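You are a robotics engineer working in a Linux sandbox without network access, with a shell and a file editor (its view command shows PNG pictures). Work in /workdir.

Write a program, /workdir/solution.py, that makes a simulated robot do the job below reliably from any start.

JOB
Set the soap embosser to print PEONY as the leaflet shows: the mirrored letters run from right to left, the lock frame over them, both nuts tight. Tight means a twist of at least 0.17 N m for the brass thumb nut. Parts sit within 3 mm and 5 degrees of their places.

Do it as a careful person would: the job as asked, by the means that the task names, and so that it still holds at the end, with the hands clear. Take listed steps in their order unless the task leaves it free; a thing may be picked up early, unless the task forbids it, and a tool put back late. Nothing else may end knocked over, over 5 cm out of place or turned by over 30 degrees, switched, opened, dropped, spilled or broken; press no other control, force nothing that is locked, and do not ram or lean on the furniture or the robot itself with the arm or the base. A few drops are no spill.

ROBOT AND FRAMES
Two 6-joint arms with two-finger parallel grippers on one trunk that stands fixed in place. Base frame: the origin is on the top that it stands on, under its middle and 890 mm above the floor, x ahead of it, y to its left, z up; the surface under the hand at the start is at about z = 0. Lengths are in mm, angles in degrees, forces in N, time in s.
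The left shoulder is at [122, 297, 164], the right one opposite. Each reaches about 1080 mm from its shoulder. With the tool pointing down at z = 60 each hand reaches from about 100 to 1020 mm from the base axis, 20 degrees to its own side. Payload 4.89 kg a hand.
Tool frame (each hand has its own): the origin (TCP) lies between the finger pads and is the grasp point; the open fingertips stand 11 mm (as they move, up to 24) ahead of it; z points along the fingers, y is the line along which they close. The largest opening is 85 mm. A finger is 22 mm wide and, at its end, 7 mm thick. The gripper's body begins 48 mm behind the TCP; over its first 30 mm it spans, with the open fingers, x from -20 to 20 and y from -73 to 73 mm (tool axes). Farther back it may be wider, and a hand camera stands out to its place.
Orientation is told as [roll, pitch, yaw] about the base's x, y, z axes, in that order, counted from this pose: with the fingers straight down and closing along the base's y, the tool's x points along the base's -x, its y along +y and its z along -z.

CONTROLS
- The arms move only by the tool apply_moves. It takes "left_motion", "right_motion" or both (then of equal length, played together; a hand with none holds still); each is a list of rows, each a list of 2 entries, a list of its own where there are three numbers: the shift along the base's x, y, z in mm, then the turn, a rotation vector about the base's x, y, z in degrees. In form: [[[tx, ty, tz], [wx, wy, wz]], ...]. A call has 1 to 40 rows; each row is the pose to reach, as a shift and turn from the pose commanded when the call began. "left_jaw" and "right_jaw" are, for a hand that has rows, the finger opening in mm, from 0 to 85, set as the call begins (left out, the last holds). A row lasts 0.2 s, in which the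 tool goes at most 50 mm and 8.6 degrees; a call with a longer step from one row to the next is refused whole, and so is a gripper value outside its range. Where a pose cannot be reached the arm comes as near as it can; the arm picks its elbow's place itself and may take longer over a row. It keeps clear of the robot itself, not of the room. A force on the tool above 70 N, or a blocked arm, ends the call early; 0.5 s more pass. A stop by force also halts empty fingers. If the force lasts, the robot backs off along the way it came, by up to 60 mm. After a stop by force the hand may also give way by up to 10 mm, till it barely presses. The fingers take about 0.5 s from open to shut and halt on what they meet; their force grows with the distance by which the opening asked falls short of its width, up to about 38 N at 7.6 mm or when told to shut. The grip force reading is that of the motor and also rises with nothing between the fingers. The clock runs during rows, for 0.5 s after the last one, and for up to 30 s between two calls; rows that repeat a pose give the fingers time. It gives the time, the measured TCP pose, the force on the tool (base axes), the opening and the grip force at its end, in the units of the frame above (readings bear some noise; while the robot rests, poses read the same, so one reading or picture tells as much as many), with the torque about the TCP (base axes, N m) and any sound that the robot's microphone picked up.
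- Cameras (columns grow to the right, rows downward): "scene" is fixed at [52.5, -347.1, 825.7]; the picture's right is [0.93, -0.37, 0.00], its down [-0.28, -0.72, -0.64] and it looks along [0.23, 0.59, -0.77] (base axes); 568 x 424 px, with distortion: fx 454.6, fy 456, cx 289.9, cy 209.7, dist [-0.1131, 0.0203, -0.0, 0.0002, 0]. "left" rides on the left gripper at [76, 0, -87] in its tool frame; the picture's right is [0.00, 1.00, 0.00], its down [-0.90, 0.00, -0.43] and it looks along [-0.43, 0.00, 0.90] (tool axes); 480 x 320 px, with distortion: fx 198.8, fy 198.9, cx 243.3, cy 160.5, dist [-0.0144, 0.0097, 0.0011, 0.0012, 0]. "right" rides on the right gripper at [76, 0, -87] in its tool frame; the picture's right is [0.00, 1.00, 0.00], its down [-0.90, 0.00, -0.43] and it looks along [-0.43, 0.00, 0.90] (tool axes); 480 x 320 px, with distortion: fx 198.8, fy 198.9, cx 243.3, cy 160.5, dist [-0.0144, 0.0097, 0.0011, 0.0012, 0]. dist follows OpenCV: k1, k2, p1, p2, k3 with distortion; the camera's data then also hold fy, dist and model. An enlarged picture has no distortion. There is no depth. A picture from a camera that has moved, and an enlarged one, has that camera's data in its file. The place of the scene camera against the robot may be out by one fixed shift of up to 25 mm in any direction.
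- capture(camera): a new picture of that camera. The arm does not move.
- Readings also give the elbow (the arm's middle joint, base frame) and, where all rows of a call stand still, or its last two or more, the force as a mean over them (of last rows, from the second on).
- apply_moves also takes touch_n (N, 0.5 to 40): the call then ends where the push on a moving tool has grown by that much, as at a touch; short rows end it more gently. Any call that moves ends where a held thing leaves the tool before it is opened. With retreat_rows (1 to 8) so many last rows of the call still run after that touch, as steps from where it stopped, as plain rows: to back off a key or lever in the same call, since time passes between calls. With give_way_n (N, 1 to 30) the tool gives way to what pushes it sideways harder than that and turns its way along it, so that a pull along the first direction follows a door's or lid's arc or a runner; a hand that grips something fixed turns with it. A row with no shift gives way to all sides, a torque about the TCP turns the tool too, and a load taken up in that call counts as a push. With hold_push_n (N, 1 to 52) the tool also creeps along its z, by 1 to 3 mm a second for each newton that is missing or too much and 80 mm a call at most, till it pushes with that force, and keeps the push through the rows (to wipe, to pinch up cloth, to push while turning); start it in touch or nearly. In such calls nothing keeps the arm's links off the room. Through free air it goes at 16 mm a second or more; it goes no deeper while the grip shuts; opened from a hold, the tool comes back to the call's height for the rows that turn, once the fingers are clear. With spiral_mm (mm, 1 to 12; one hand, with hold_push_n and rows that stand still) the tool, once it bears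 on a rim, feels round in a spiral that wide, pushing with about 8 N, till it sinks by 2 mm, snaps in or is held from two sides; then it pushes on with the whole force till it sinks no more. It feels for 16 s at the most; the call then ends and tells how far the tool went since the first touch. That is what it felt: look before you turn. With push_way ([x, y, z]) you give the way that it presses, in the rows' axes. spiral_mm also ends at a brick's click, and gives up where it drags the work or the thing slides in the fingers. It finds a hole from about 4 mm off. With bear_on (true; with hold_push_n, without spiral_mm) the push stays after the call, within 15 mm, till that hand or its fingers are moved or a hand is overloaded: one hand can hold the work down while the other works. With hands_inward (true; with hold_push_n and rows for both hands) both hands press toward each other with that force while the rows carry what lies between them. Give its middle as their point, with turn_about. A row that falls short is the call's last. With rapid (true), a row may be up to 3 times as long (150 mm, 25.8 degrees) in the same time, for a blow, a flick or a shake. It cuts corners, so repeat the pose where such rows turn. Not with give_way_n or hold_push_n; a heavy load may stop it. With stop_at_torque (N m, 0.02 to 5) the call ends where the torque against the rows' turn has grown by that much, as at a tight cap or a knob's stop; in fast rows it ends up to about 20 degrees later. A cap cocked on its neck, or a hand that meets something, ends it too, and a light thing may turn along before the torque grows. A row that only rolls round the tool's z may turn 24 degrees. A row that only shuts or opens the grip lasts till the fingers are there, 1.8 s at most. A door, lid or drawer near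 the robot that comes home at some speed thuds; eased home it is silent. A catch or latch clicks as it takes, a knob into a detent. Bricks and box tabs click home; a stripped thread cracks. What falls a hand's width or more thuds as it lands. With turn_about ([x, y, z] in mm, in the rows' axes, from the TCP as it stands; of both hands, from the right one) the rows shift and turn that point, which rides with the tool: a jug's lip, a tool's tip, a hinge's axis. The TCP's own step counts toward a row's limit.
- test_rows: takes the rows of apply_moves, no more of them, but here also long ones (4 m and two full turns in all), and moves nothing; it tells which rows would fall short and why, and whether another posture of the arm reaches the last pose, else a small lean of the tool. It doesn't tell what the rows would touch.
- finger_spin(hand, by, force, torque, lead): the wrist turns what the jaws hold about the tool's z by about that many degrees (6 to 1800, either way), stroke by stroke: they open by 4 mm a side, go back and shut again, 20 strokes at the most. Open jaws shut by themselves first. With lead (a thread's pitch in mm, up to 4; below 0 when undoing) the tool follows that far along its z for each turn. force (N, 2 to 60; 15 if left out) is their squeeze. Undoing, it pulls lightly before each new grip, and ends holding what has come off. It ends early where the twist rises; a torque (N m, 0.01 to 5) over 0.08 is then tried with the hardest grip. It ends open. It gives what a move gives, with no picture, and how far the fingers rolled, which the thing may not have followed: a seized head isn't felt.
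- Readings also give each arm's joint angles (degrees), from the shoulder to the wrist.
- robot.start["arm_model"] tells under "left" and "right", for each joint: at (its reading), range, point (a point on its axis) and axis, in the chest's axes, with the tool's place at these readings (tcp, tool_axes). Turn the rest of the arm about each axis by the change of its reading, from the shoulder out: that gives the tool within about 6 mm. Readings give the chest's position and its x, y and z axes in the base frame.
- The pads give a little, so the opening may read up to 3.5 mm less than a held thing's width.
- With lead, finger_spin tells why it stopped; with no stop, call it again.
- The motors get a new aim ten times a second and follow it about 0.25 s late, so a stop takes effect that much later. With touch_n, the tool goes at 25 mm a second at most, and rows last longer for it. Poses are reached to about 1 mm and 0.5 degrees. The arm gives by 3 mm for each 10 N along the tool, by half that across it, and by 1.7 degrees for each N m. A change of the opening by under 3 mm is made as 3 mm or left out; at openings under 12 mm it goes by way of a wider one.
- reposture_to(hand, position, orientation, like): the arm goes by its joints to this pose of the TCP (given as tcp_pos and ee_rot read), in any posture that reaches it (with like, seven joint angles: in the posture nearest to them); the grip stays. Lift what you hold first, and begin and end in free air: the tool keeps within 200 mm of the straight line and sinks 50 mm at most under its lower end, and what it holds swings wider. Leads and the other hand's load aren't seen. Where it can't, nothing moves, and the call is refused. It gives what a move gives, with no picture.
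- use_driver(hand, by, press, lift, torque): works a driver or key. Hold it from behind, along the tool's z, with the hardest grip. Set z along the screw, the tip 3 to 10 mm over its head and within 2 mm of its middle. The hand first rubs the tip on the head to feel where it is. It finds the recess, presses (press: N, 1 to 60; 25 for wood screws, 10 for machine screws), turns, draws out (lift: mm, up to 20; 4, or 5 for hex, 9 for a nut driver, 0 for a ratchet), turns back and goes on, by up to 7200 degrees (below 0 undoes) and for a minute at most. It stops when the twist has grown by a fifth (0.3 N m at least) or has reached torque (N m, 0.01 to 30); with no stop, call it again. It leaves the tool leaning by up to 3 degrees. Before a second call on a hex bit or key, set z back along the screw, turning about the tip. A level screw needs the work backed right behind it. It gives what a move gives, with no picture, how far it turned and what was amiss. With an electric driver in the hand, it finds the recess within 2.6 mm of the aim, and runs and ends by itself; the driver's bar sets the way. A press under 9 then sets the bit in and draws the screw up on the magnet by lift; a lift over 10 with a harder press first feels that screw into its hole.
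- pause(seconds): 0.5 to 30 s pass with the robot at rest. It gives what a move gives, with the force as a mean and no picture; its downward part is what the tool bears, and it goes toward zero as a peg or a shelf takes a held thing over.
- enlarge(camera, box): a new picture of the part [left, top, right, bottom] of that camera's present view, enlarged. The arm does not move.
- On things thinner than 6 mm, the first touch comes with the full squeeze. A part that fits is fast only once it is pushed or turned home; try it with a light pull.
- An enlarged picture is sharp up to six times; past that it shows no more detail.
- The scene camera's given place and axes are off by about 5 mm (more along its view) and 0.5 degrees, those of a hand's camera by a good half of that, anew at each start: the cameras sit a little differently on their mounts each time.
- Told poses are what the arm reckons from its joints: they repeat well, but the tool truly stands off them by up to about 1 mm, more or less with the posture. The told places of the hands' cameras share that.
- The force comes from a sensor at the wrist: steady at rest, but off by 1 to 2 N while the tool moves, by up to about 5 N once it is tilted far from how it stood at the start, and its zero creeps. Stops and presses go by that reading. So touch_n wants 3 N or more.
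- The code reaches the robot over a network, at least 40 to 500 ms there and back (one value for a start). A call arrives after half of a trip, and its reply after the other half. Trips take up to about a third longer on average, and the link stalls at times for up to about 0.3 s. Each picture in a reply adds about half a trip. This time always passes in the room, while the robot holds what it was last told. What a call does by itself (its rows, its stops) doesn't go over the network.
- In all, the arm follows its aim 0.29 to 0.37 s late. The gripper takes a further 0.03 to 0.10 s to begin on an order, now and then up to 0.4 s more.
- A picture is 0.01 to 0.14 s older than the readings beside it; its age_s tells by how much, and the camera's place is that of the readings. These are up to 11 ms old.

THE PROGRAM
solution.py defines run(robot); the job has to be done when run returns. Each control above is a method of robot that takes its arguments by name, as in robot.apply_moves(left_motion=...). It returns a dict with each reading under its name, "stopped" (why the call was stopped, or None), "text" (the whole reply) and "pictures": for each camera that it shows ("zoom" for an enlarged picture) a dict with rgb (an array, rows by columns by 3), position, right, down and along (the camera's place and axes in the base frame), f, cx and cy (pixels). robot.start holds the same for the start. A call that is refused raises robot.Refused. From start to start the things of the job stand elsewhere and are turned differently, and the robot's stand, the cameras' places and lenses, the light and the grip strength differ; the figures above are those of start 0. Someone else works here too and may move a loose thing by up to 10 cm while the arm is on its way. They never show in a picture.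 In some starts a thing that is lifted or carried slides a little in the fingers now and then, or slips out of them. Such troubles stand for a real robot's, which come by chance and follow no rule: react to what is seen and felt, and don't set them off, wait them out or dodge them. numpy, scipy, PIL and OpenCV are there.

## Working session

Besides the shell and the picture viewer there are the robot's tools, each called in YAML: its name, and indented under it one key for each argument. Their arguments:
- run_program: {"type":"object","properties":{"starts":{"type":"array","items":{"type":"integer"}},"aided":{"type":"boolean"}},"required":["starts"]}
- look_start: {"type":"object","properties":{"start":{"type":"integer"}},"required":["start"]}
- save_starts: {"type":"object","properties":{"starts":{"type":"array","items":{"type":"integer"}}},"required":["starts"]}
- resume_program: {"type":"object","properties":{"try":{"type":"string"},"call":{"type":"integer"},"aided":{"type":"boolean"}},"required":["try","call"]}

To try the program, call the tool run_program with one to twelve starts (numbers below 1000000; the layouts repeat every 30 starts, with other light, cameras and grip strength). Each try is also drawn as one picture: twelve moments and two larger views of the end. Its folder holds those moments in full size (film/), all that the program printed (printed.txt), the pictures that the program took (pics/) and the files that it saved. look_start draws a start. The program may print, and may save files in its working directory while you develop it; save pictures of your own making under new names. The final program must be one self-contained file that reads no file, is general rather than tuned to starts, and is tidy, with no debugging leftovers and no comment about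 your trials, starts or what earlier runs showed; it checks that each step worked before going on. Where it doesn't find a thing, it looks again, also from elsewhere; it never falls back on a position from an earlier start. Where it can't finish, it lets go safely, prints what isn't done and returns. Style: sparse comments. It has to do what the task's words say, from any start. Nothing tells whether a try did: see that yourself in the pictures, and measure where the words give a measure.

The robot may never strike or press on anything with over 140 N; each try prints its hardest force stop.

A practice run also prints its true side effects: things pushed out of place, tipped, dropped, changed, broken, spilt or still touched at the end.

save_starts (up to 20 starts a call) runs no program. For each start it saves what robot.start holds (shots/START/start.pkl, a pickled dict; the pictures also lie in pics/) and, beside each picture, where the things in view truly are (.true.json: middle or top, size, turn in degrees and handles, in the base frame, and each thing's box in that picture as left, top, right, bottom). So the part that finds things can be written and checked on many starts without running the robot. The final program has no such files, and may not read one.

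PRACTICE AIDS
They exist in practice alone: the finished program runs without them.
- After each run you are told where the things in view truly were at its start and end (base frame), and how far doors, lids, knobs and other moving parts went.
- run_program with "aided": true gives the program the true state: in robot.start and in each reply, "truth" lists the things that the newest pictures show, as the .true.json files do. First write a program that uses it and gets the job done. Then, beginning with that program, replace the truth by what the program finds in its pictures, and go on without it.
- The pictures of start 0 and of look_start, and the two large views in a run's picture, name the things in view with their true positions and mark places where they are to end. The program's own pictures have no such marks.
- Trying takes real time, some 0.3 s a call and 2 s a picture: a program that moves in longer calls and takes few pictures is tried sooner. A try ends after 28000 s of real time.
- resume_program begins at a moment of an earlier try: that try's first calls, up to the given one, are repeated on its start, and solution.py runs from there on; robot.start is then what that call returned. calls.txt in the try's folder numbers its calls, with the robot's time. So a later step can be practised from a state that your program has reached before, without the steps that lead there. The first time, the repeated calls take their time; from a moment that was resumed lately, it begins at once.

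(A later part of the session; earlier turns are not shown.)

View /tmp/a.png

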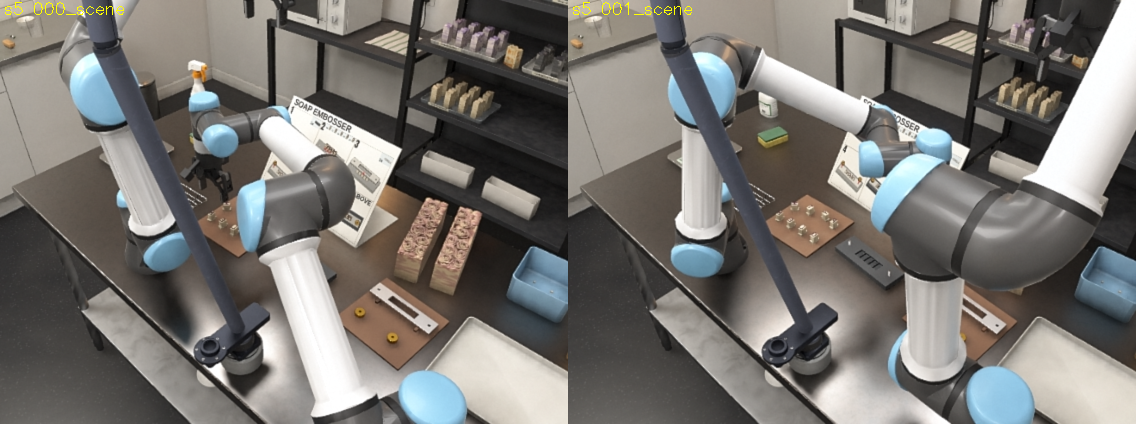

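```bash
cd /workdir/dev; cat > p1_model.py <<'E'
"""Sets the soap embosser to PEONY: letters into the pockets, lock frame over them, both nuts tight.

Every part is located by fitting its edges to enlarged pictures of the hand cameras. A part's frame has
its origin in the middle of its underside. A hand's frame has z up and the camera on its -x side.
"""
from functools import lru_cache

import cv2
import numpy as np
from numpy.linalg import inv, norm
from scipy.ndimage import gaussian_filter1d, maximum_filter
from scipy.spatial.transform import Rotation

WORD = "PEONY"

BASE_TOP, POCKET_FLOOR, PITCH = 20.0, 14.0, 17.0
STUD_X, STUD_TOP, THREAD = 78.1, 36.3, 1.0
BOARD_TOP, RAIL_TOP = 8.0, 15.0
BLOCK_X, BODY_Y, FOOT_Y = 6.8, 9.5, 13.0
FOOT_TOP, BODY_TOP, LETTER_TOP, STROKE = 7.0, 24.0, 26.55, 0.97
FRAME_TOP, FRAME_SEAT = 8.0, 21.0
NUT_TOP, NUT_RADIUS = 15.0, 12.5

# Strokes of the mirrored letters, in halves of a letter's width and height.
STROKES = {
    "P": [[(1, -1), (1, 1), (-.5, 1), (-1, .7), (-1, .2), (-.5, -.1), (1, -.1)]],
    "E": [[(-1, 1), (1, 1), (1, -1), (-1, -1)], [(1, 0), (-.5, 0)]],
    "O": [[(.5, 1), (-.5, 1), (-1, .6), (-1, -.6), (-.5, -1), (.5, -1), (1, -.6), (1, .6), (.5, 1)]],
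    "N": [[(-1, 1), (-1, -1), (1, 1), (1, -1)]],
    "Y": [[(-1, 1), (0, 0), (1, 1)], [(0, 0), (0, -1)]],
    "T": [[(-1, 1), (1, 1)], [(0, 1), (0, -1)]],
    "L": [[(1, 1), (1, -1), (-1, -1)]],
    "M": [[(-1, -1), (-1, 1), (0, -.1), (1, 1), (1, -1)]],
}
SAME_UPSIDE_DOWN = "ON"


# ---------------------------------------------------------------- geometry

def wrap(angle, period=360):
    return (angle + period / 2) % period - period / 2


def pose(x=0.0, y=0.0, z=0.0, yaw=0.0, pitch=0.0, roll=0.0):
    T = np.eye(4)
    T[:3, :3] = Rotation.from_euler("xyz", [roll, pitch, yaw], degrees=True).as_matrix()
    T[:3, 3] = x, y, z
    return T


def nudge(step):
    T = np.eye(4)
    T[:3, :3] = cv2.Rodrigues(np.radians(step[3:6]))[0]
    T[:3, 3] = step[:3]
    return T


def apply(T, points):
    return np.asarray(points, float) @ T[:3, :3].T + T[:3, 3]


def yaw_of(T):
    return np.degrees(np.arctan2(T[1, 0] - T[0, 1], T[0, 0] + T[1, 1]))


def tilt_of(T):
    return np.degrees(np.arccos(np.clip(T[2, 2], -1, 1)))


def apart(A, B):
    """Distance and angle between two poses."""
    D = inv(A) @ B
    return norm(D[:3, 3]), np.degrees(Rotation.from_matrix(D[:3, :3]).magnitude())


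def raised(T, dz):
    return pose(z=dz) @ T


def box(T, low, high):
    return inv(T), np.array(low, float), np.array(high, float)


def hidden(eye, points, boxes):
    """Which points lie behind one of the boxes, seen from the eye."""
    out = np.zeros(points.shape[:-1], bool)
    for into, low, high in boxes:
        start = apply(into, eye)
        ray = apply(into, points) - start + 1e-9
        a, b = (low - start) / ray, (high - start) / ray
        enter, leave = np.minimum(a, b).max(-1), np.maximum(a, b).min(-1)
        out |= (enter < leave) & (enter < 1) & (leave > 0)
    return out


# ---------------------------------------------------------------- edge models
# An edge sample is a row: point, tangent, outward direction, and the sign of the outward
# change of brightness (0 where it may be either).

def line(a, b, outward, sign, step, trim=0.0):
    a, b = np.array(a, float), np.array(b, float)
    length = norm(b - a)
    along = (b - a) / length
    s = np.linspace(trim, length - trim, max(2, int(length / step)))
    return np.c_[a + s[:, None] * along, np.tile([*along, *outward, sign], (len(s), 1))]


def rectangle(x, z, half_x, half_y, sign, step, trim):
    sides = []
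    for k in (-1, 1):
        sides.append(line([x - half_x, k * half_y, z], [x + half_x, k * half_y, z], [0, k, 0], sign, step, trim))
        sides.append(line([x + k * half_x, -half_y, z], [x + k * half_x, half_y, z], [k, 0, 0], sign, step, trim))
    return np.vstack(sides)


def ring(x, z, radius, sign, count):
    a = np.arange(count) * 2 * np.pi / count
    c, s, o = np.cos(a), np.sin(a), np.zeros(count)
    return np.c_[x + radius * c, radius * s, o + z, -s, c, o, c, s, o, o + sign]


def moved(T, edges):
    R = T[:3, :3].T
    return np.c_[apply(T, edges[:, :3]), edges[:, 3:6] @ R, edges[:, 6:9] @ R, edges[:, 9]]


@lru_cache(None)
def strokes(letter):
    paths = [np.array(path) * [4.3, 6.8] for path in STROKES[letter]]
    return [(a, b) for path in paths for a, b in zip(path, path[1:])]


def stroke_distance(letter, xy):
    out = np.inf
    for a, b in strokes(letter):
        s = np.clip((xy - a) @ (b - a) / ((b - a) @ (b - a)), 0, 1)
        out = np.minimum(out, norm(xy - a - s[..., None] * (b - a), axis=-1))
    return out


@lru_cache(None)
def letter_outline(letter):
    sides = []
    for a, b in strokes(letter):
        across = np.array([a[1] - b[1], b[0] - a[0]]) / norm(b - a)
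        for n in (across, -across):
            sides.append(line([*(a + STROKE * n), 0], [*(b + STROKE * n), 0], [*n, 0], 1, 0.6, 0.2))
    return np.vstack(sides)


def letter_edges(letter, eye):
    """The outline of the raised letter, where it shows against the block's pale top."""
    edges = letter_outline(letter).copy()
    if eye[2] < LETTER_TOP + 20:
        return edges[:0]
    facing = ((eye - edges[:, :3]) * edges[:, 6:9]).sum(1) > 0
    edges[:, 2] = np.where(facing, BODY_TOP, LETTER_TOP)
    beside = edges[:, :3] + 0.6 * edges[:, 6:9]
    ray = (eye - beside) / (eye - beside)[:, 2:]
    keep = np.ones(len(edges), bool)
    for z in np.linspace(LETTER_TOP, BODY_TOP, 4):
        xy = (beside + ray * (z - beside[:, 2:]))[:, :2]
        keep &= stroke_distance(letter, xy) > STROKE + 0.4
    return edges[keep & (abs(xy) < [BLOCK_X - 0.5, BODY_Y - 0.5]).all(1)]


BLOCK_BOXES = (([-BLOCK_X, -BODY_Y, FOOT_TOP], [BLOCK_X, BODY_Y, BODY_TOP]),
               ([-BLOCK_X, -FOOT_Y, 0.85], [BLOCK_X, FOOT_Y, FOOT_TOP]))


def block_boxes(T):
    return [box(T, [-BLOCK_X, -BODY_Y, 0], [BLOCK_X, BODY_Y, LETTER_TOP]), box(T, *BLOCK_BOXES[1])]


def block_outline(eye, rounding=0.7):
    """The outline of a block's body and foot against what lies behind them."""
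    axes, sides = np.eye(3), []
    for low, high in BLOCK_BOXES:
        middle, half = np.add(high, low) / 2, np.subtract(high, low) / 2
        for a, i, j in ((0, 1, 2), (1, 2, 0), (2, 0, 1)):
            for u, v in ((1, 1), (1, -1), (-1, 1), (-1, -1)):
                core = middle + u * axes[i] * (half[i] - rounding) + v * axes[j] * (half[j] - rounding)
                sight = eye - core
                if (u * sight[i] > 0) == (v * sight[j] > 0):
                    continue
                n = np.cross(axes[a], sight)
                n *= np.sign(u * n[i] + v * n[j]) / norm(n)
                ends = [core + rounding * n + k * half[a] * axes[a] for k in (-1, 1)]
                sides.append(line(*ends, n, 0, 0.7, 1.4))
    edges = np.vstack(sides)
    beside = edges[:, :3] + 0.7 * edges[:, 6:9]
    own = [box(np.eye(4), *b) for b in BLOCK_BOXES] + [box(np.eye(4), [-5.3, -7.8, 9], [5.3, 7.8, LETTER_TOP])]
    return edges[~hidden(eye, eye + 2 * (beside - eye), own)]


def block_model(letter):
    return lambda eye: np.vstack([letter_edges(letter, eye), block_outline(eye)])


FRAME_EDGES = np.vstack([rectangle(0, FRAME_TOP, 92, 19.7, 0, 2, 2), rectangle(0, FRAME_TOP, 42, 10.7, 1, 1.5, 1.5),
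                         ring(-STUD_X, FRAME_TOP, 3.9, 1, 24), ring(STUD_X, FRAME_TOP, 3.9, 1, 24)])
NUT_EDGES = np.vstack([ring(0, NUT_TOP, 11.75, -1, 64), ring(0, NUT_TOP, 3.33, 1, 32)])
BASE_EDGES = rectangle(0, BASE_TOP, 100, 35, 0, 2.5, 3)


def frame_model(eye):
    return FRAME_EDGES


def nut_model(eye):
    return NUT_EDGES


def frame_boxes(T):
    return [box(T, [-92.5, y, 0], [92.5, y + 10.3, FRAME_TOP]) for y in (-20.4, 10.1)] + \
           [box(T, [x, -20.4, 0], [x + 51, 20.4, FRAME_TOP]) for x in (-92.5, 41.5)]


def nut_boxes(T):
    return [box(T @ pose(yaw=a), [-12.5, -5.5, 0], [12.5, 5.5, NUT_TOP]) for a in (0, 45, 90, 135)]


def pocket(letter):
    return pose(x=(2 - WORD.index(letter)) * PITCH, z=POCKET_FLOOR)


class Assembly:
    """What has been put on the base so far, and how that looks."""

    def __init__(self):
        self.letters, self.framed, self.nuts = [], False, []

    def nut_poses(self):
        return [pose(x=side * STUD_X, z=FRAME_SEAT + FRAME_TOP) for side in self.nuts]

    def boxes(self, T):
        out = [b for c in self.letters for b in block_boxes(T @ pocket(c))]
        out += frame_boxes(T @ pose(z=FRAME_SEAT)) if self.framed else []
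        return out + [b for N in self.nut_poses() for b in nut_boxes(T @ N)]

    def model(self, eye):
        edges = [BASE_EDGES] + [ring(side * STUD_X, STUD_TOP, 2.0, 0, 24) for side in (-1, 1)]
        edges += [rectangle(pocket(c)[0, 3], BASE_TOP, 7.97, 14.18, 1, 1.5, 1.0)
                  for c in WORD if c not in self.letters]
        edges = np.vstack(edges)
        edges = [edges[~hidden(eye, edges[:, :3], self.boxes(np.eye(4)))]]
        edges += [moved(pocket(c), letter_edges(c, eye - pocket(c)[:3, 3]))[::5] for c in self.letters]
        return np.vstack(edges)

E
cat > p2_vision.py <<'E'

# ---------------------------------------------------------------- vision

def fingertip(gap):
    """How far the fingertips stand below the TCP."""
    return np.interp(gap, [0, 19, 25, 40, 60, 85], [24.3, 24.2, 24.0, 22.7, 19.0, 11.0])


def finger_boxes(T, gap):
    tip, inner = -fingertip(gap), gap / 2
    out = [box(T, [-22, -75, 38], [22, 75, 120])]
    for side in (T, T @ pose(yaw=180)):
        out += [box(side, [-8.5, inner - 0.4, tip - 0.5], [8.5, inner + 8, tip + 8]),
                box(side, [-11.5, inner - 0.4, tip + 6], [11.5, inner + 9, 40]),
                box(side, [-14, inner + 3, tip + 11], [14, inner + 20, 40]),
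                box(side, [-20, inner + 3, 12], [20, 75, 40])]
    return out


class View:
    """An enlarged picture. The lens corrections are: shift, turn, focal length and centre (both in %)."""

    def __init__(self, picture, lens, blockers):
        self.rgb = picture["rgb"].astype(np.float32)
        self.told = np.eye(4)
        axes = np.array([picture["right"], picture["down"], picture["along"]]).T
        self.told[:3, :3] = Rotation.from_matrix(axes).as_matrix()
        self.told[:3, 3] = picture["position"]
        self.f = picture["f"]
        self.centre = np.array([picture["cx"], picture["cy"]]) - 0.5
        self.lens, self.blockers = lens, blockers

    @property
    def eye(self):
        return apply(self.told, self.lens[:3])

    def project(self, points, lens=None):
        lens = self.lens if lens is None else lens
        q = apply(inv(self.told @ nudge(lens)), points)
        return self.centre + self.f * ((1 + lens[6] / 100) * q[..., :2] / np.maximum(q[..., 2:], 1) + lens[7:] / 100)

    def sees(self, points, margin=3):
        uv = self.project(points)
        inside = ((uv >= margin) & (uv < np.array(self.rgb.shape[1::-1]) - margin)).all(-1)
        return inside & ~hidden(self.eye, points, self.blockers)

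    def sample(self, uv):
        uv = uv.astype(np.float32)
        return cv2.remap(self.rgb, uv[..., 0], uv[..., 1], cv2.INTER_LINEAR, borderMode=cv2.BORDER_REPLICATE)

    def flatten(self, T, half_x, half_y, res):
        """The picture laid onto the xy plane of T (columns along x): colours, points, and what is in view."""
        x, y = np.meshgrid(*[np.arange(-int(h / res), int(h / res) + 1) * res for h in (half_x, half_y)])
        points = apply(T, np.dstack([x, y, 0 * x]))
        blur = 0.4 * res * self.f / norm(T[:3, 3] - self.eye)
        uv = self.project(points).astype(np.float32)
        rgb = cv2.GaussianBlur(self.rgb, (0, 0), blur) if blur > 0.6 else self.rgb
        flat = cv2.remap(rgb, uv[..., 0], uv[..., 1], cv2.INTER_LINEAR, borderMode=cv2.BORDER_REPLICATE)
        return flat, points, self.sees(points)

    def trace(self, model, T, reach):
        """For each visible sample of the model, the strongest edge within reach (mm) across it."""
        local = model(apply(inv(T), self.eye))
        local = local[self.sees(apply(T, local[:, :3]))]
        if len(local) == 0:
            return None
        edges = moved(T, local)
        uv = self.project(edges[:, :3])
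        along = self.project(edges[:, :3] + 0.1 * edges[:, 3:6]) - uv
        along /= norm(along, axis=1)[:, None] + 1e-9
        across = np.c_[-along[:, 1], along[:, 0]]
        outward = self.project(edges[:, :3] + 0.1 * edges[:, 6:9]) - uv
        across *= np.where((outward * across).sum(1) < 0, -1, 1)[:, None]
        scale = self.f / norm(edges[:, :3] - self.eye, axis=1)
        width = np.maximum(reach * scale, 1.5)[:, None]
        s = np.arange(-np.ceil(width.max()) - 3, np.ceil(width.max()) + 3.1, 0.5)
        profile = sum(self.sample(uv[:, None] + s[None, :, None] * across[:, None] + k * along[:, None])
                      for k in (-1.5, 0, 1.5)) / 3
        slope = 2 * gaussian_filter1d(profile, 1.8, axis=1, order=1)
        sign = local[:, 9:]
        strength = np.where(sign == 0, norm(slope, axis=2) / 3 ** 0.5, sign * slope.mean(2))
        peak = (strength >= np.roll(strength, 1, 1)) & (strength > np.roll(strength, -1, 1)) & (abs(s) <= width)
        merit = np.where(peak, np.sqrt(np.maximum(strength, 0)) * np.exp(-0.5 * (s / width) ** 2), 0)
        k, rows = merit.argmax(1).clip(1, len(s) - 2), np.arange(len(uv))
        a, b, c = strength[rows, k - 1], strength[rows, k], strength[rows, k + 1]
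        offset = s[k] + 0.25 * np.clip((a - c) / (a - 2 * b + c - 1e-9), -1, 1)
        found = (merit.max(1) > 0) & (b > 0.8 + 0.012 * profile[rows, k].mean(1))
        return Trace(self, local[:, :3], uv + offset[:, None] * across, across, 0.3 + 0.05 * scale, scale, found)


class Trace:
    """Edges found in one view, each paired with its point of the model."""

    def __init__(self, view, points, uv, across, noise, scale, found):
        self.view, self.count = view, len(found)
        self.points, self.uv, self.across = points[found], uv[found], across[found]
        self.noise, self.scale = noise[found], scale[found]

    def misses(self, T, lens=None):
        return ((self.view.project(apply(T, self.points), lens) - self.uv) * self.across).sum(1) / self.noise


def adjust(misses, x, sigma, spread):
    """Robust least squares on the misses, with the prior x = 0 +- sigma."""
    for _ in range(4):
        r = misses(x)
        J = np.array([misses(x + 1e-3 * e) - r for e in np.eye(len(x))]).T / 1e-3
        w = 0.15 / (1 + (r / spread) ** 2)
        x = x - np.linalg.solve(J.T @ (w[:, None] * J) + np.diag(sigma ** -2), J.T @ (w * r) + x / sigma ** 2)
    return x


def support(traces, T, slack=2.0):
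    """The share of the visible model that has an edge where it belongs."""
    count = sum(t.count for t in traces)
    return sum((abs(t.misses(T)) < slack).sum() for t in traces) / max(count, 30)


def fit(views, model, start, sigma, reaches=(2.0, 1.0, 0.5, 0.3)):
    """The pose near start (+- sigma, in its own axes) at which the model fits the views, and its support."""
    x, sigma = np.zeros(6), np.array(sigma, float)
    for reach in reaches:
        traces = [t for t in (v.trace(model, start @ nudge(x), reach) for v in views) if t]
        if sum(len(t.uv) for t in traces) < 12:
            return start, 0.0
        spread = np.concatenate([np.maximum(1, 0.35 * reach * t.scale / t.noise) for t in traces])
        x = adjust(lambda y: np.concatenate([t.misses(start @ nudge(y)) for t in traces]), x, sigma, spread)
    return start @ nudge(x), support(traces, start @ nudge(x))


def calibrate(views, model, start):
    """The camera's corrections and the base's pose, from views of the base at several turns and heights."""
    sigma = np.array([5, 5, 0.01, 0.05, 0.05, 3, 3, 3, 5, 0.5, 0.5, 0.5, 1.0, 0.5, 0.5])
    x = np.r_[np.zeros(6), views[0].lens]
    for reach in (5, 3, 1.5, 0.8, 0.5, 0.3):
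        traces = [t for t in (v.trace(model, start @ nudge(x), reach) for v in views) if t]
        spread = np.concatenate([np.maximum(1, 0.35 * reach * t.scale / t.noise) for t in traces])
        x = adjust(lambda y: np.concatenate([t.misses(start @ nudge(y), y[6:]) for t in traces]), x, sigma, spread)
        for v in views:
            v.lens = x[6:]
    return x[6:], start @ nudge(x), support(traces, start @ nudge(x))


def peaks(score, size, count, least):
    rows, cols = np.nonzero((score == maximum_filter(score, size)) & (score > least))
    order = np.argsort(-score[rows, cols])[:count]
    return list(zip(rows[order], cols[order]))


def search(view, edges, centre, half, res, yaws, count=3):
    """Likely poses of a level part: its edges, all at one height, matched by direction over an area."""
    top = np.median(edges[:, 2])
    edges = edges[abs(edges[:, 2] - top) < 1]
    flat, points, seen = view.flatten(raised(pose(*centre), top), *half, res)
    flat = cv2.GaussianBlur(flat, (0, 0), 0.7)
    gradient = cv2.Sobel(flat, cv2.CV_32F, 1, 0) / 8 + 1j * cv2.Sobel(flat, cv2.CV_32F, 0, 1) / 8
    field = (gradient ** 2).mean(2) / ((abs(gradient) ** 2).mean(2) + (1.5 + 0.02 * flat.mean(2)) ** 2)
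    field = (field * cv2.erode(seen.astype(np.uint8), np.ones((3, 3)))).astype(np.complex64)
    radius = int(norm(edges[:, :2], axis=1).max() / res) + 2
    best, best_yaw = np.full(seen.shape, -1.0), np.zeros(seen.shape)
    for yaw in yaws:
        turned = moved(pose(yaw=yaw), edges)
        kernel = np.zeros((2 * radius + 1,) * 2, np.complex64)
        cols, rows = (np.round(turned[:, :2] / res).astype(int) + radius).T
        np.add.at(kernel, (rows, cols), (turned[:, 6] + 1j * turned[:, 7]) ** 2 / len(edges))
        score = sum(cv2.filter2D(part(field).copy(), -1, part(kernel).copy(), borderType=cv2.BORDER_CONSTANT)
                    for part in (np.real, np.imag))
        best_yaw[score > best] = yaw
        best = np.maximum(best, score)
    return [pose(*points[p][:2], centre[2], best_yaw[p]) for p in peaks(best, int(12 / res), count, 0.1)]


def ink(rgb):
    """Two measures of a letter's paint: dark, and purple."""
    r, g, b = np.moveaxis(rgb, -1, 0)
    return [-g, (r + b - 2 * g) / (r + g + b + 30)]


@lru_cache(None)
def letter_template(letter):
    xy = np.dstack(np.meshgrid(np.arange(-12, 13) * 0.5, np.arange(-18, 19) * 0.5))
    return np.clip((STROKE + 0.7 - stroke_distance(letter, xy)) / 1.0, 0, 1).astype(np.float32)


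def read_letter(view, centre):
    """The letter that shows best on an upright block near centre: (score, letter, pose)."""
    flat, _, _ = view.flatten(raised(pose(*centre), (BODY_TOP + LETTER_TOP) / 2), 20, 20, 0.5)
    channels, best = np.dstack(ink(flat)), (-1.0, None, None)
    for yaw in range(0, 360, 6):
        R = pose(yaw=yaw)[:2, :2]
        turned = cv2.warpAffine(channels, np.c_[R, 40 - R @ [22, 28]], (45, 57), None,
                                cv2.INTER_LINEAR | cv2.WARP_INVERSE_MAP)
        for letter in STROKES:
            score = sum(cv2.matchTemplate(turned[..., k].copy(), letter_template(letter), cv2.TM_CCOEFF_NORMED)
                        for k in (0, 1)) / 2
            _, top, _, at = cv2.minMaxLoc(score)
            if top > best[0]:
                best = top, letter, pose(*centre, yaw) @ pose(*(np.array(at) - 10) * 0.5)
    return best


def spot_letters(view, centre, half):
    """All upright blocks in an area: a list of (score, letter, pose)."""
    flat, points, seen = view.flatten(raised(pose(*centre), BODY_TOP), *half, 0.7)
    dark, purple = ink(cv2.GaussianBlur(flat, (0, 0), 0.7))
    disc = cv2.getStructuringElement(cv2.MORPH_ELLIPSE, (9, 9))
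    pale = cv2.morphologyEx(-dark, cv2.MORPH_CLOSE, disc)
    lines = (pale + dark) / (pale + 20) * cv2.morphologyEx(purple, cv2.MORPH_TOPHAT, disc) * seen
    score = cv2.GaussianBlur(lines, (0, 0), 7)
    found = [read_letter(view, [*points[p][:2], centre[2]]) for p in peaks(score, 15, 20, 0.1 * score.max())]
    return sorted([f for f in found if f[0] > 0.55], key=lambda f: -f[0])


def brassy(view, T):
    """How much more yellow a nut's top is than what lies around it."""
    def yellow(radius, z):
        r, g, b = view.sample(view.project(apply(T, ring(0, z, radius, 0, 24)[:, :3]))[None])[0].T
        return np.median((r + g - 2 * b) / (r + g + b + 10))
    return yellow(7.5, NUT_TOP) - yellow(20, NUT_TOP)

E
```

```text
(no output)
```

```bash
cd /workdir; ls; ls dev runs; cat dev/p1_model.py
```

```text
dev
lay.py
mont.py
pics
runs
shots
solution.py
start0
dev:
cal6.pkl
clear.py
core0.py
e1.py
e2.py
e3.py
e4.py
e5.py
m1.py
m2.py
m3.py
m4.py
p1_model.py
p2_vision.py
show.py
v0.py

runs:
002_start1
004_start3
005_start3
006_start3
007_start3
008_start3
009_start1
010_start5
"""Sets the soap embosser to PEONY: letters into the pockets, lock frame over them, both nuts tight.

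Every part is located by fitting its edges to enlarged pictures of the hand cameras. A part's frame has
its origin in the middle of its underside. A hand's frame has z up and the camera on its -x side.
"""
from functools import lru_cache

import cv2
import numpy as np
from numpy.linalg import inv, norm
from scipy.ndimage import gaussian_filter1d, maximum_filter
from scipy.spatial.transform import Rotation

WORD = "PEONY"

BASE_TOP, POCKET_FLOOR, PITCH = 20.0, 14.0, 17.0
STUD_X, STUD_TOP, THREAD = 78.1, 36.3, 1.0
BOARD_TOP, RAIL_TOP = 8.0, 15.0
BLOCK_X, BODY_Y, FOOT_Y = 6.8, 9.5, 13.0
FOOT_TOP, BODY_TOP, LETTER_TOP, STROKE = 7.0, 24.0, 26.55, 0.97
FRAME_TOP, FRAME_SEAT = 8.0, 21.0
NUT_TOP, NUT_RADIUS = 15.0, 12.5

# Strokes of the mirrored letters, in halves of a letter's width and height.
STROKES = {
    "P": [[(1, -1), (1, 1), (-.5, 1), (-1, .7), (-1, .2), (-.5, -.1), (1, -.1)]],
    "E": [[(-1, 1), (1, 1), (1, -1), (-1, -1)], [(1, 0), (-.5, 0)]],
    "O": [[(.5, 1), (-.5, 1), (-1, .6), (-1, -.6), (-.5, -1), (.5, -1), (1, -.6), (1, .6), (.5, 1)]],
    "N": [[(-1, 1), (-1, -1), (1, 1), (1, -1)]],
    "Y": [[(-1, 1), (0, 0), (1, 1)], [(0, 0), (0, -1)]],
    "T": [[(-1, 1), (1, 1)], [(0, 1), (0, -1)]],
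    "L": [[(1, 1), (1, -1), (-1, -1)]],
    "M": [[(-1, -1), (-1, 1), (0, -.1), (1, 1), (1, -1)]],
}
SAME_UPSIDE_DOWN = "ON"


# ---------------------------------------------------------------- geometry

def wrap(angle, period=360):
    return (angle + period / 2) % period - period / 2


def pose(x=0.0, y=0.0, z=0.0, yaw=0.0, pitch=0.0, roll=0.0):
    T = np.eye(4)
    T[:3, :3] = Rotation.from_euler("xyz", [roll, pitch, yaw], degrees=True).as_matrix()
    T[:3, 3] = x, y, z
    return T


def nudge(step):
    T = np.eye(4)
    T[:3, :3] = cv2.Rodrigues(np.radians(step[3:6]))[0]
    T[:3, 3] = step[:3]
    return T


def apply(T, points):
    return np.asarray(points, float) @ T[:3, :3].T + T[:3, 3]


def yaw_of(T):
    return np.degrees(np.arctan2(T[1, 0] - T[0, 1], T[0, 0] + T[1, 1]))


def tilt_of(T):
    return np.degrees(np.arccos(np.clip(T[2, 2], -1, 1)))


def apart(A, B):
    """Distance and angle between two poses."""
    D = inv(A) @ B
    return norm(D[:3, 3]), np.degrees(Rotation.from_matrix(D[:3, :3]).magnitude())


def raised(T, dz):
    return pose(z=dz) @ T


def box(T, low, high):
    return inv(T), np.array(low, float), np.array(high, float)


def hidden(eye, points, boxes):
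    """Which points lie behind one of the boxes, seen from the eye."""
    out = np.zeros(points.shape[:-1], bool)
    for into, low, high in boxes:
        start = apply(into, eye)
        ray = apply(into, points) - start + 1e-9
        a, b = (low - start) / ray, (high - start) / ray
        enter, leave = np.minimum(a, b).max(-1), np.maximum(a, b).min(-1)
        out |= (enter < leave) & (enter < 1) & (leave > 0)
    return out


# ---------------------------------------------------------------- edge models
# An edge sample is a row: point, tangent, outward direction, and the sign of the outward
# change of brightness (0 where it may be either).

def line(a, b, outward, sign, step, trim=0.0):
    a, b = np.array(a, float), np.array(b, float)
    length = norm(b - a)
    along = (b - a) / length
    s = np.linspace(trim, length - trim, max(2, int(length / step)))
    return np.c_[a + s[:, None] * along, np.tile([*along, *outward, sign], (len(s), 1))]


def rectangle(x, z, half_x, half_y, sign, step, trim):
    sides = []
    for k in (-1, 1):
        sides.append(line([x - half_x, k * half_y, z], [x + half_x, k * half_y, z], [0, k, 0], sign, step, trim))
        sides.append(line([x + k * half_x, -half_y, z], [x + k * half_x, half_y, z], [k, 0, 0], sign, step, trim))
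    return np.vstack(sides)


def ring(x, z, radius, sign, count):
    a = np.arange(count) * 2 * np.pi / count
    c, s, o = np.cos(a), np.sin(a), np.zeros(count)
    return np.c_[x + radius * c, radius * s, o + z, -s, c, o, c, s, o, o + sign]


def moved(T, edges):
    R = T[:3, :3].T
    return np.c_[apply(T, edges[:, :3]), edges[:, 3:6] @ R, edges[:, 6:9] @ R, edges[:, 9]]


@lru_cache(None)
def strokes(letter):
    paths = [np.array(path) * [4.3, 6.8] for path in STROKES[letter]]
    return [(a, b) for path in paths for a, b in zip(path, path[1:])]


def stroke_distance(letter, xy):
    out = np.inf
    for a, b in strokes(letter):
        s = np.clip((xy - a) @ (b - a) / ((b - a) @ (b - a)), 0, 1)
        out = np.minimum(out, norm(xy - a - s[..., None] * (b - a), axis=-1))
    return out


@lru_cache(None)
def letter_outline(letter):
    sides = []
    for a, b in strokes(letter):
        across = np.array([a[1] - b[1], b[0] - a[0]]) / norm(b - a)
        for n in (across, -across):
            sides.append(line([*(a + STROKE * n), 0], [*(b + STROKE * n), 0], [*n, 0], 1, 0.6, 0.2))
    return np.vstack(sides)


def letter_edges(letter, eye):
    """The outline of the raised letter, where it shows against the block's pale top."""
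    edges = letter_outline(letter).copy()
    if eye[2] < LETTER_TOP + 20:
        return edges[:0]
    facing = ((eye - edges[:, :3]) * edges[:, 6:9]).sum(1) > 0
    edges[:, 2] = np.where(facing, BODY_TOP, LETTER_TOP)
    beside = edges[:, :3] + 0.6 * edges[:, 6:9]
    ray = (eye - beside) / (eye - beside)[:, 2:]
    keep = np.ones(len(edges), bool)
    for z in np.linspace(LETTER_TOP, BODY_TOP, 4):
        xy = (beside + ray * (z - beside[:, 2:]))[:, :2]
        keep &= stroke_distance(letter, xy) > STROKE + 0.4
    return edges[keep & (abs(xy) < [BLOCK_X - 0.5, BODY_Y - 0.5]).all(1)]


BLOCK_BOXES = (([-BLOCK_X, -BODY_Y, FOOT_TOP], [BLOCK_X, BODY_Y, BODY_TOP]),
               ([-BLOCK_X, -FOOT_Y, 0.85], [BLOCK_X, FOOT_Y, FOOT_TOP]))


def block_boxes(T):
    return [box(T, [-BLOCK_X, -BODY_Y, 0], [BLOCK_X, BODY_Y, LETTER_TOP]), box(T, *BLOCK_BOXES[1])]


def block_outline(eye, rounding=0.7):
    """The outline of a block's body and foot against what lies behind them."""
    axes, sides = np.eye(3), []
    for low, high in BLOCK_BOXES:
        middle, half = np.add(high, low) / 2, np.subtract(high, low) / 2
        for a, i, j in ((0, 1, 2), (1, 2, 0), (2, 0, 1)):
            for u, v in ((1, 1), (1, -1), (-1, 1), (-1, -1)):
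                core = middle + u * axes[i] * (half[i] - rounding) + v * axes[j] * (half[j] - rounding)
                sight = eye - core
                if (u * sight[i] > 0) == (v * sight[j] > 0):
                    continue
                n = np.cross(axes[a], sight)
                n *= np.sign(u * n[i] + v * n[j]) / norm(n)
                ends = [core + rounding * n + k * half[a] * axes[a] for k in (-1, 1)]
                sides.append(line(*ends, n, 0, 0.7, 1.4))
    edges = np.vstack(sides)
    beside = edges[:, :3] + 0.7 * edges[:, 6:9]
    own = [box(np.eye(4), *b) for b in BLOCK_BOXES] + [box(np.eye(4), [-5.3, -7.8, 9], [5.3, 7.8, LETTER_TOP])]
    return edges[~hidden(eye, eye + 2 * (beside - eye), own)]


def block_model(letter):
    return lambda eye: np.vstack([letter_edges(letter, eye), block_outline(eye)])


FRAME_EDGES = np.vstack([rectangle(0, FRAME_TOP, 92, 19.7, 0, 2, 2), rectangle(0, FRAME_TOP, 42, 10.7, 1, 1.5, 1.5),
                         ring(-STUD_X, FRAME_TOP, 3.9, 1, 24), ring(STUD_X, FRAME_TOP, 3.9, 1, 24)])
NUT_EDGES = np.vstack([ring(0, NUT_TOP, 11.75, -1, 64), ring(0, NUT_TOP, 3.33, 1, 32)])
BASE_EDGES = rectangle(0, BASE_TOP, 100, 35, 0, 2.5, 3)


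def frame_model(eye):
    return FRAME_EDGES


def nut_model(eye):
    return NUT_EDGES


def frame_boxes(T):
    return [box(T, [-92.5, y, 0], [92.5, y + 10.3, FRAME_TOP]) for y in (-20.4, 10.1)] + \
           [box(T, [x, -20.4, 0], [x + 51, 20.4, FRAME_TOP]) for x in (-92.5, 41.5)]


def nut_boxes(T):
    return [box(T @ pose(yaw=a), [-12.5, -5.5, 0], [12.5, 5.5, NUT_TOP]) for a in (0, 45, 90, 135)]


def pocket(letter):
    return pose(x=(2 - WORD.index(letter)) * PITCH, z=POCKET_FLOOR)


class Assembly:
    """What has been put on the base so far, and how that looks."""

    def __init__(self):
        self.letters, self.framed, self.nuts = [], False, []

    def nut_poses(self):
        return [pose(x=side * STUD_X, z=FRAME_SEAT + FRAME_TOP) for side in self.nuts]

    def boxes(self, T):
        out = [b for c in self.letters for b in block_boxes(T @ pocket(c))]
        out += frame_boxes(T @ pose(z=FRAME_SEAT)) if self.framed else []
        return out + [b for N in self.nut_poses() for b in nut_boxes(T @ N)]

    def model(self, eye):
        edges = [BASE_EDGES] + [ring(side * STUD_X, STUD_TOP, 2.0, 0, 24) for side in (-1, 1)]
        edges += [rectangle(pocket(c)[0, 3], BASE_TOP, 7.97, 14.18, 1, 1.5, 1.0)
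                  for c in WORD if c not in self.letters]
        edges = np.vstack(edges)
        edges = [edges[~hidden(eye, edges[:, :3], self.boxes(np.eye(4)))]]
        edges += [moved(pocket(c), letter_edges(c, eye - pocket(c)[:3, 3]))[::5] for c in self.letters]
        return np.vstack(edges)
```

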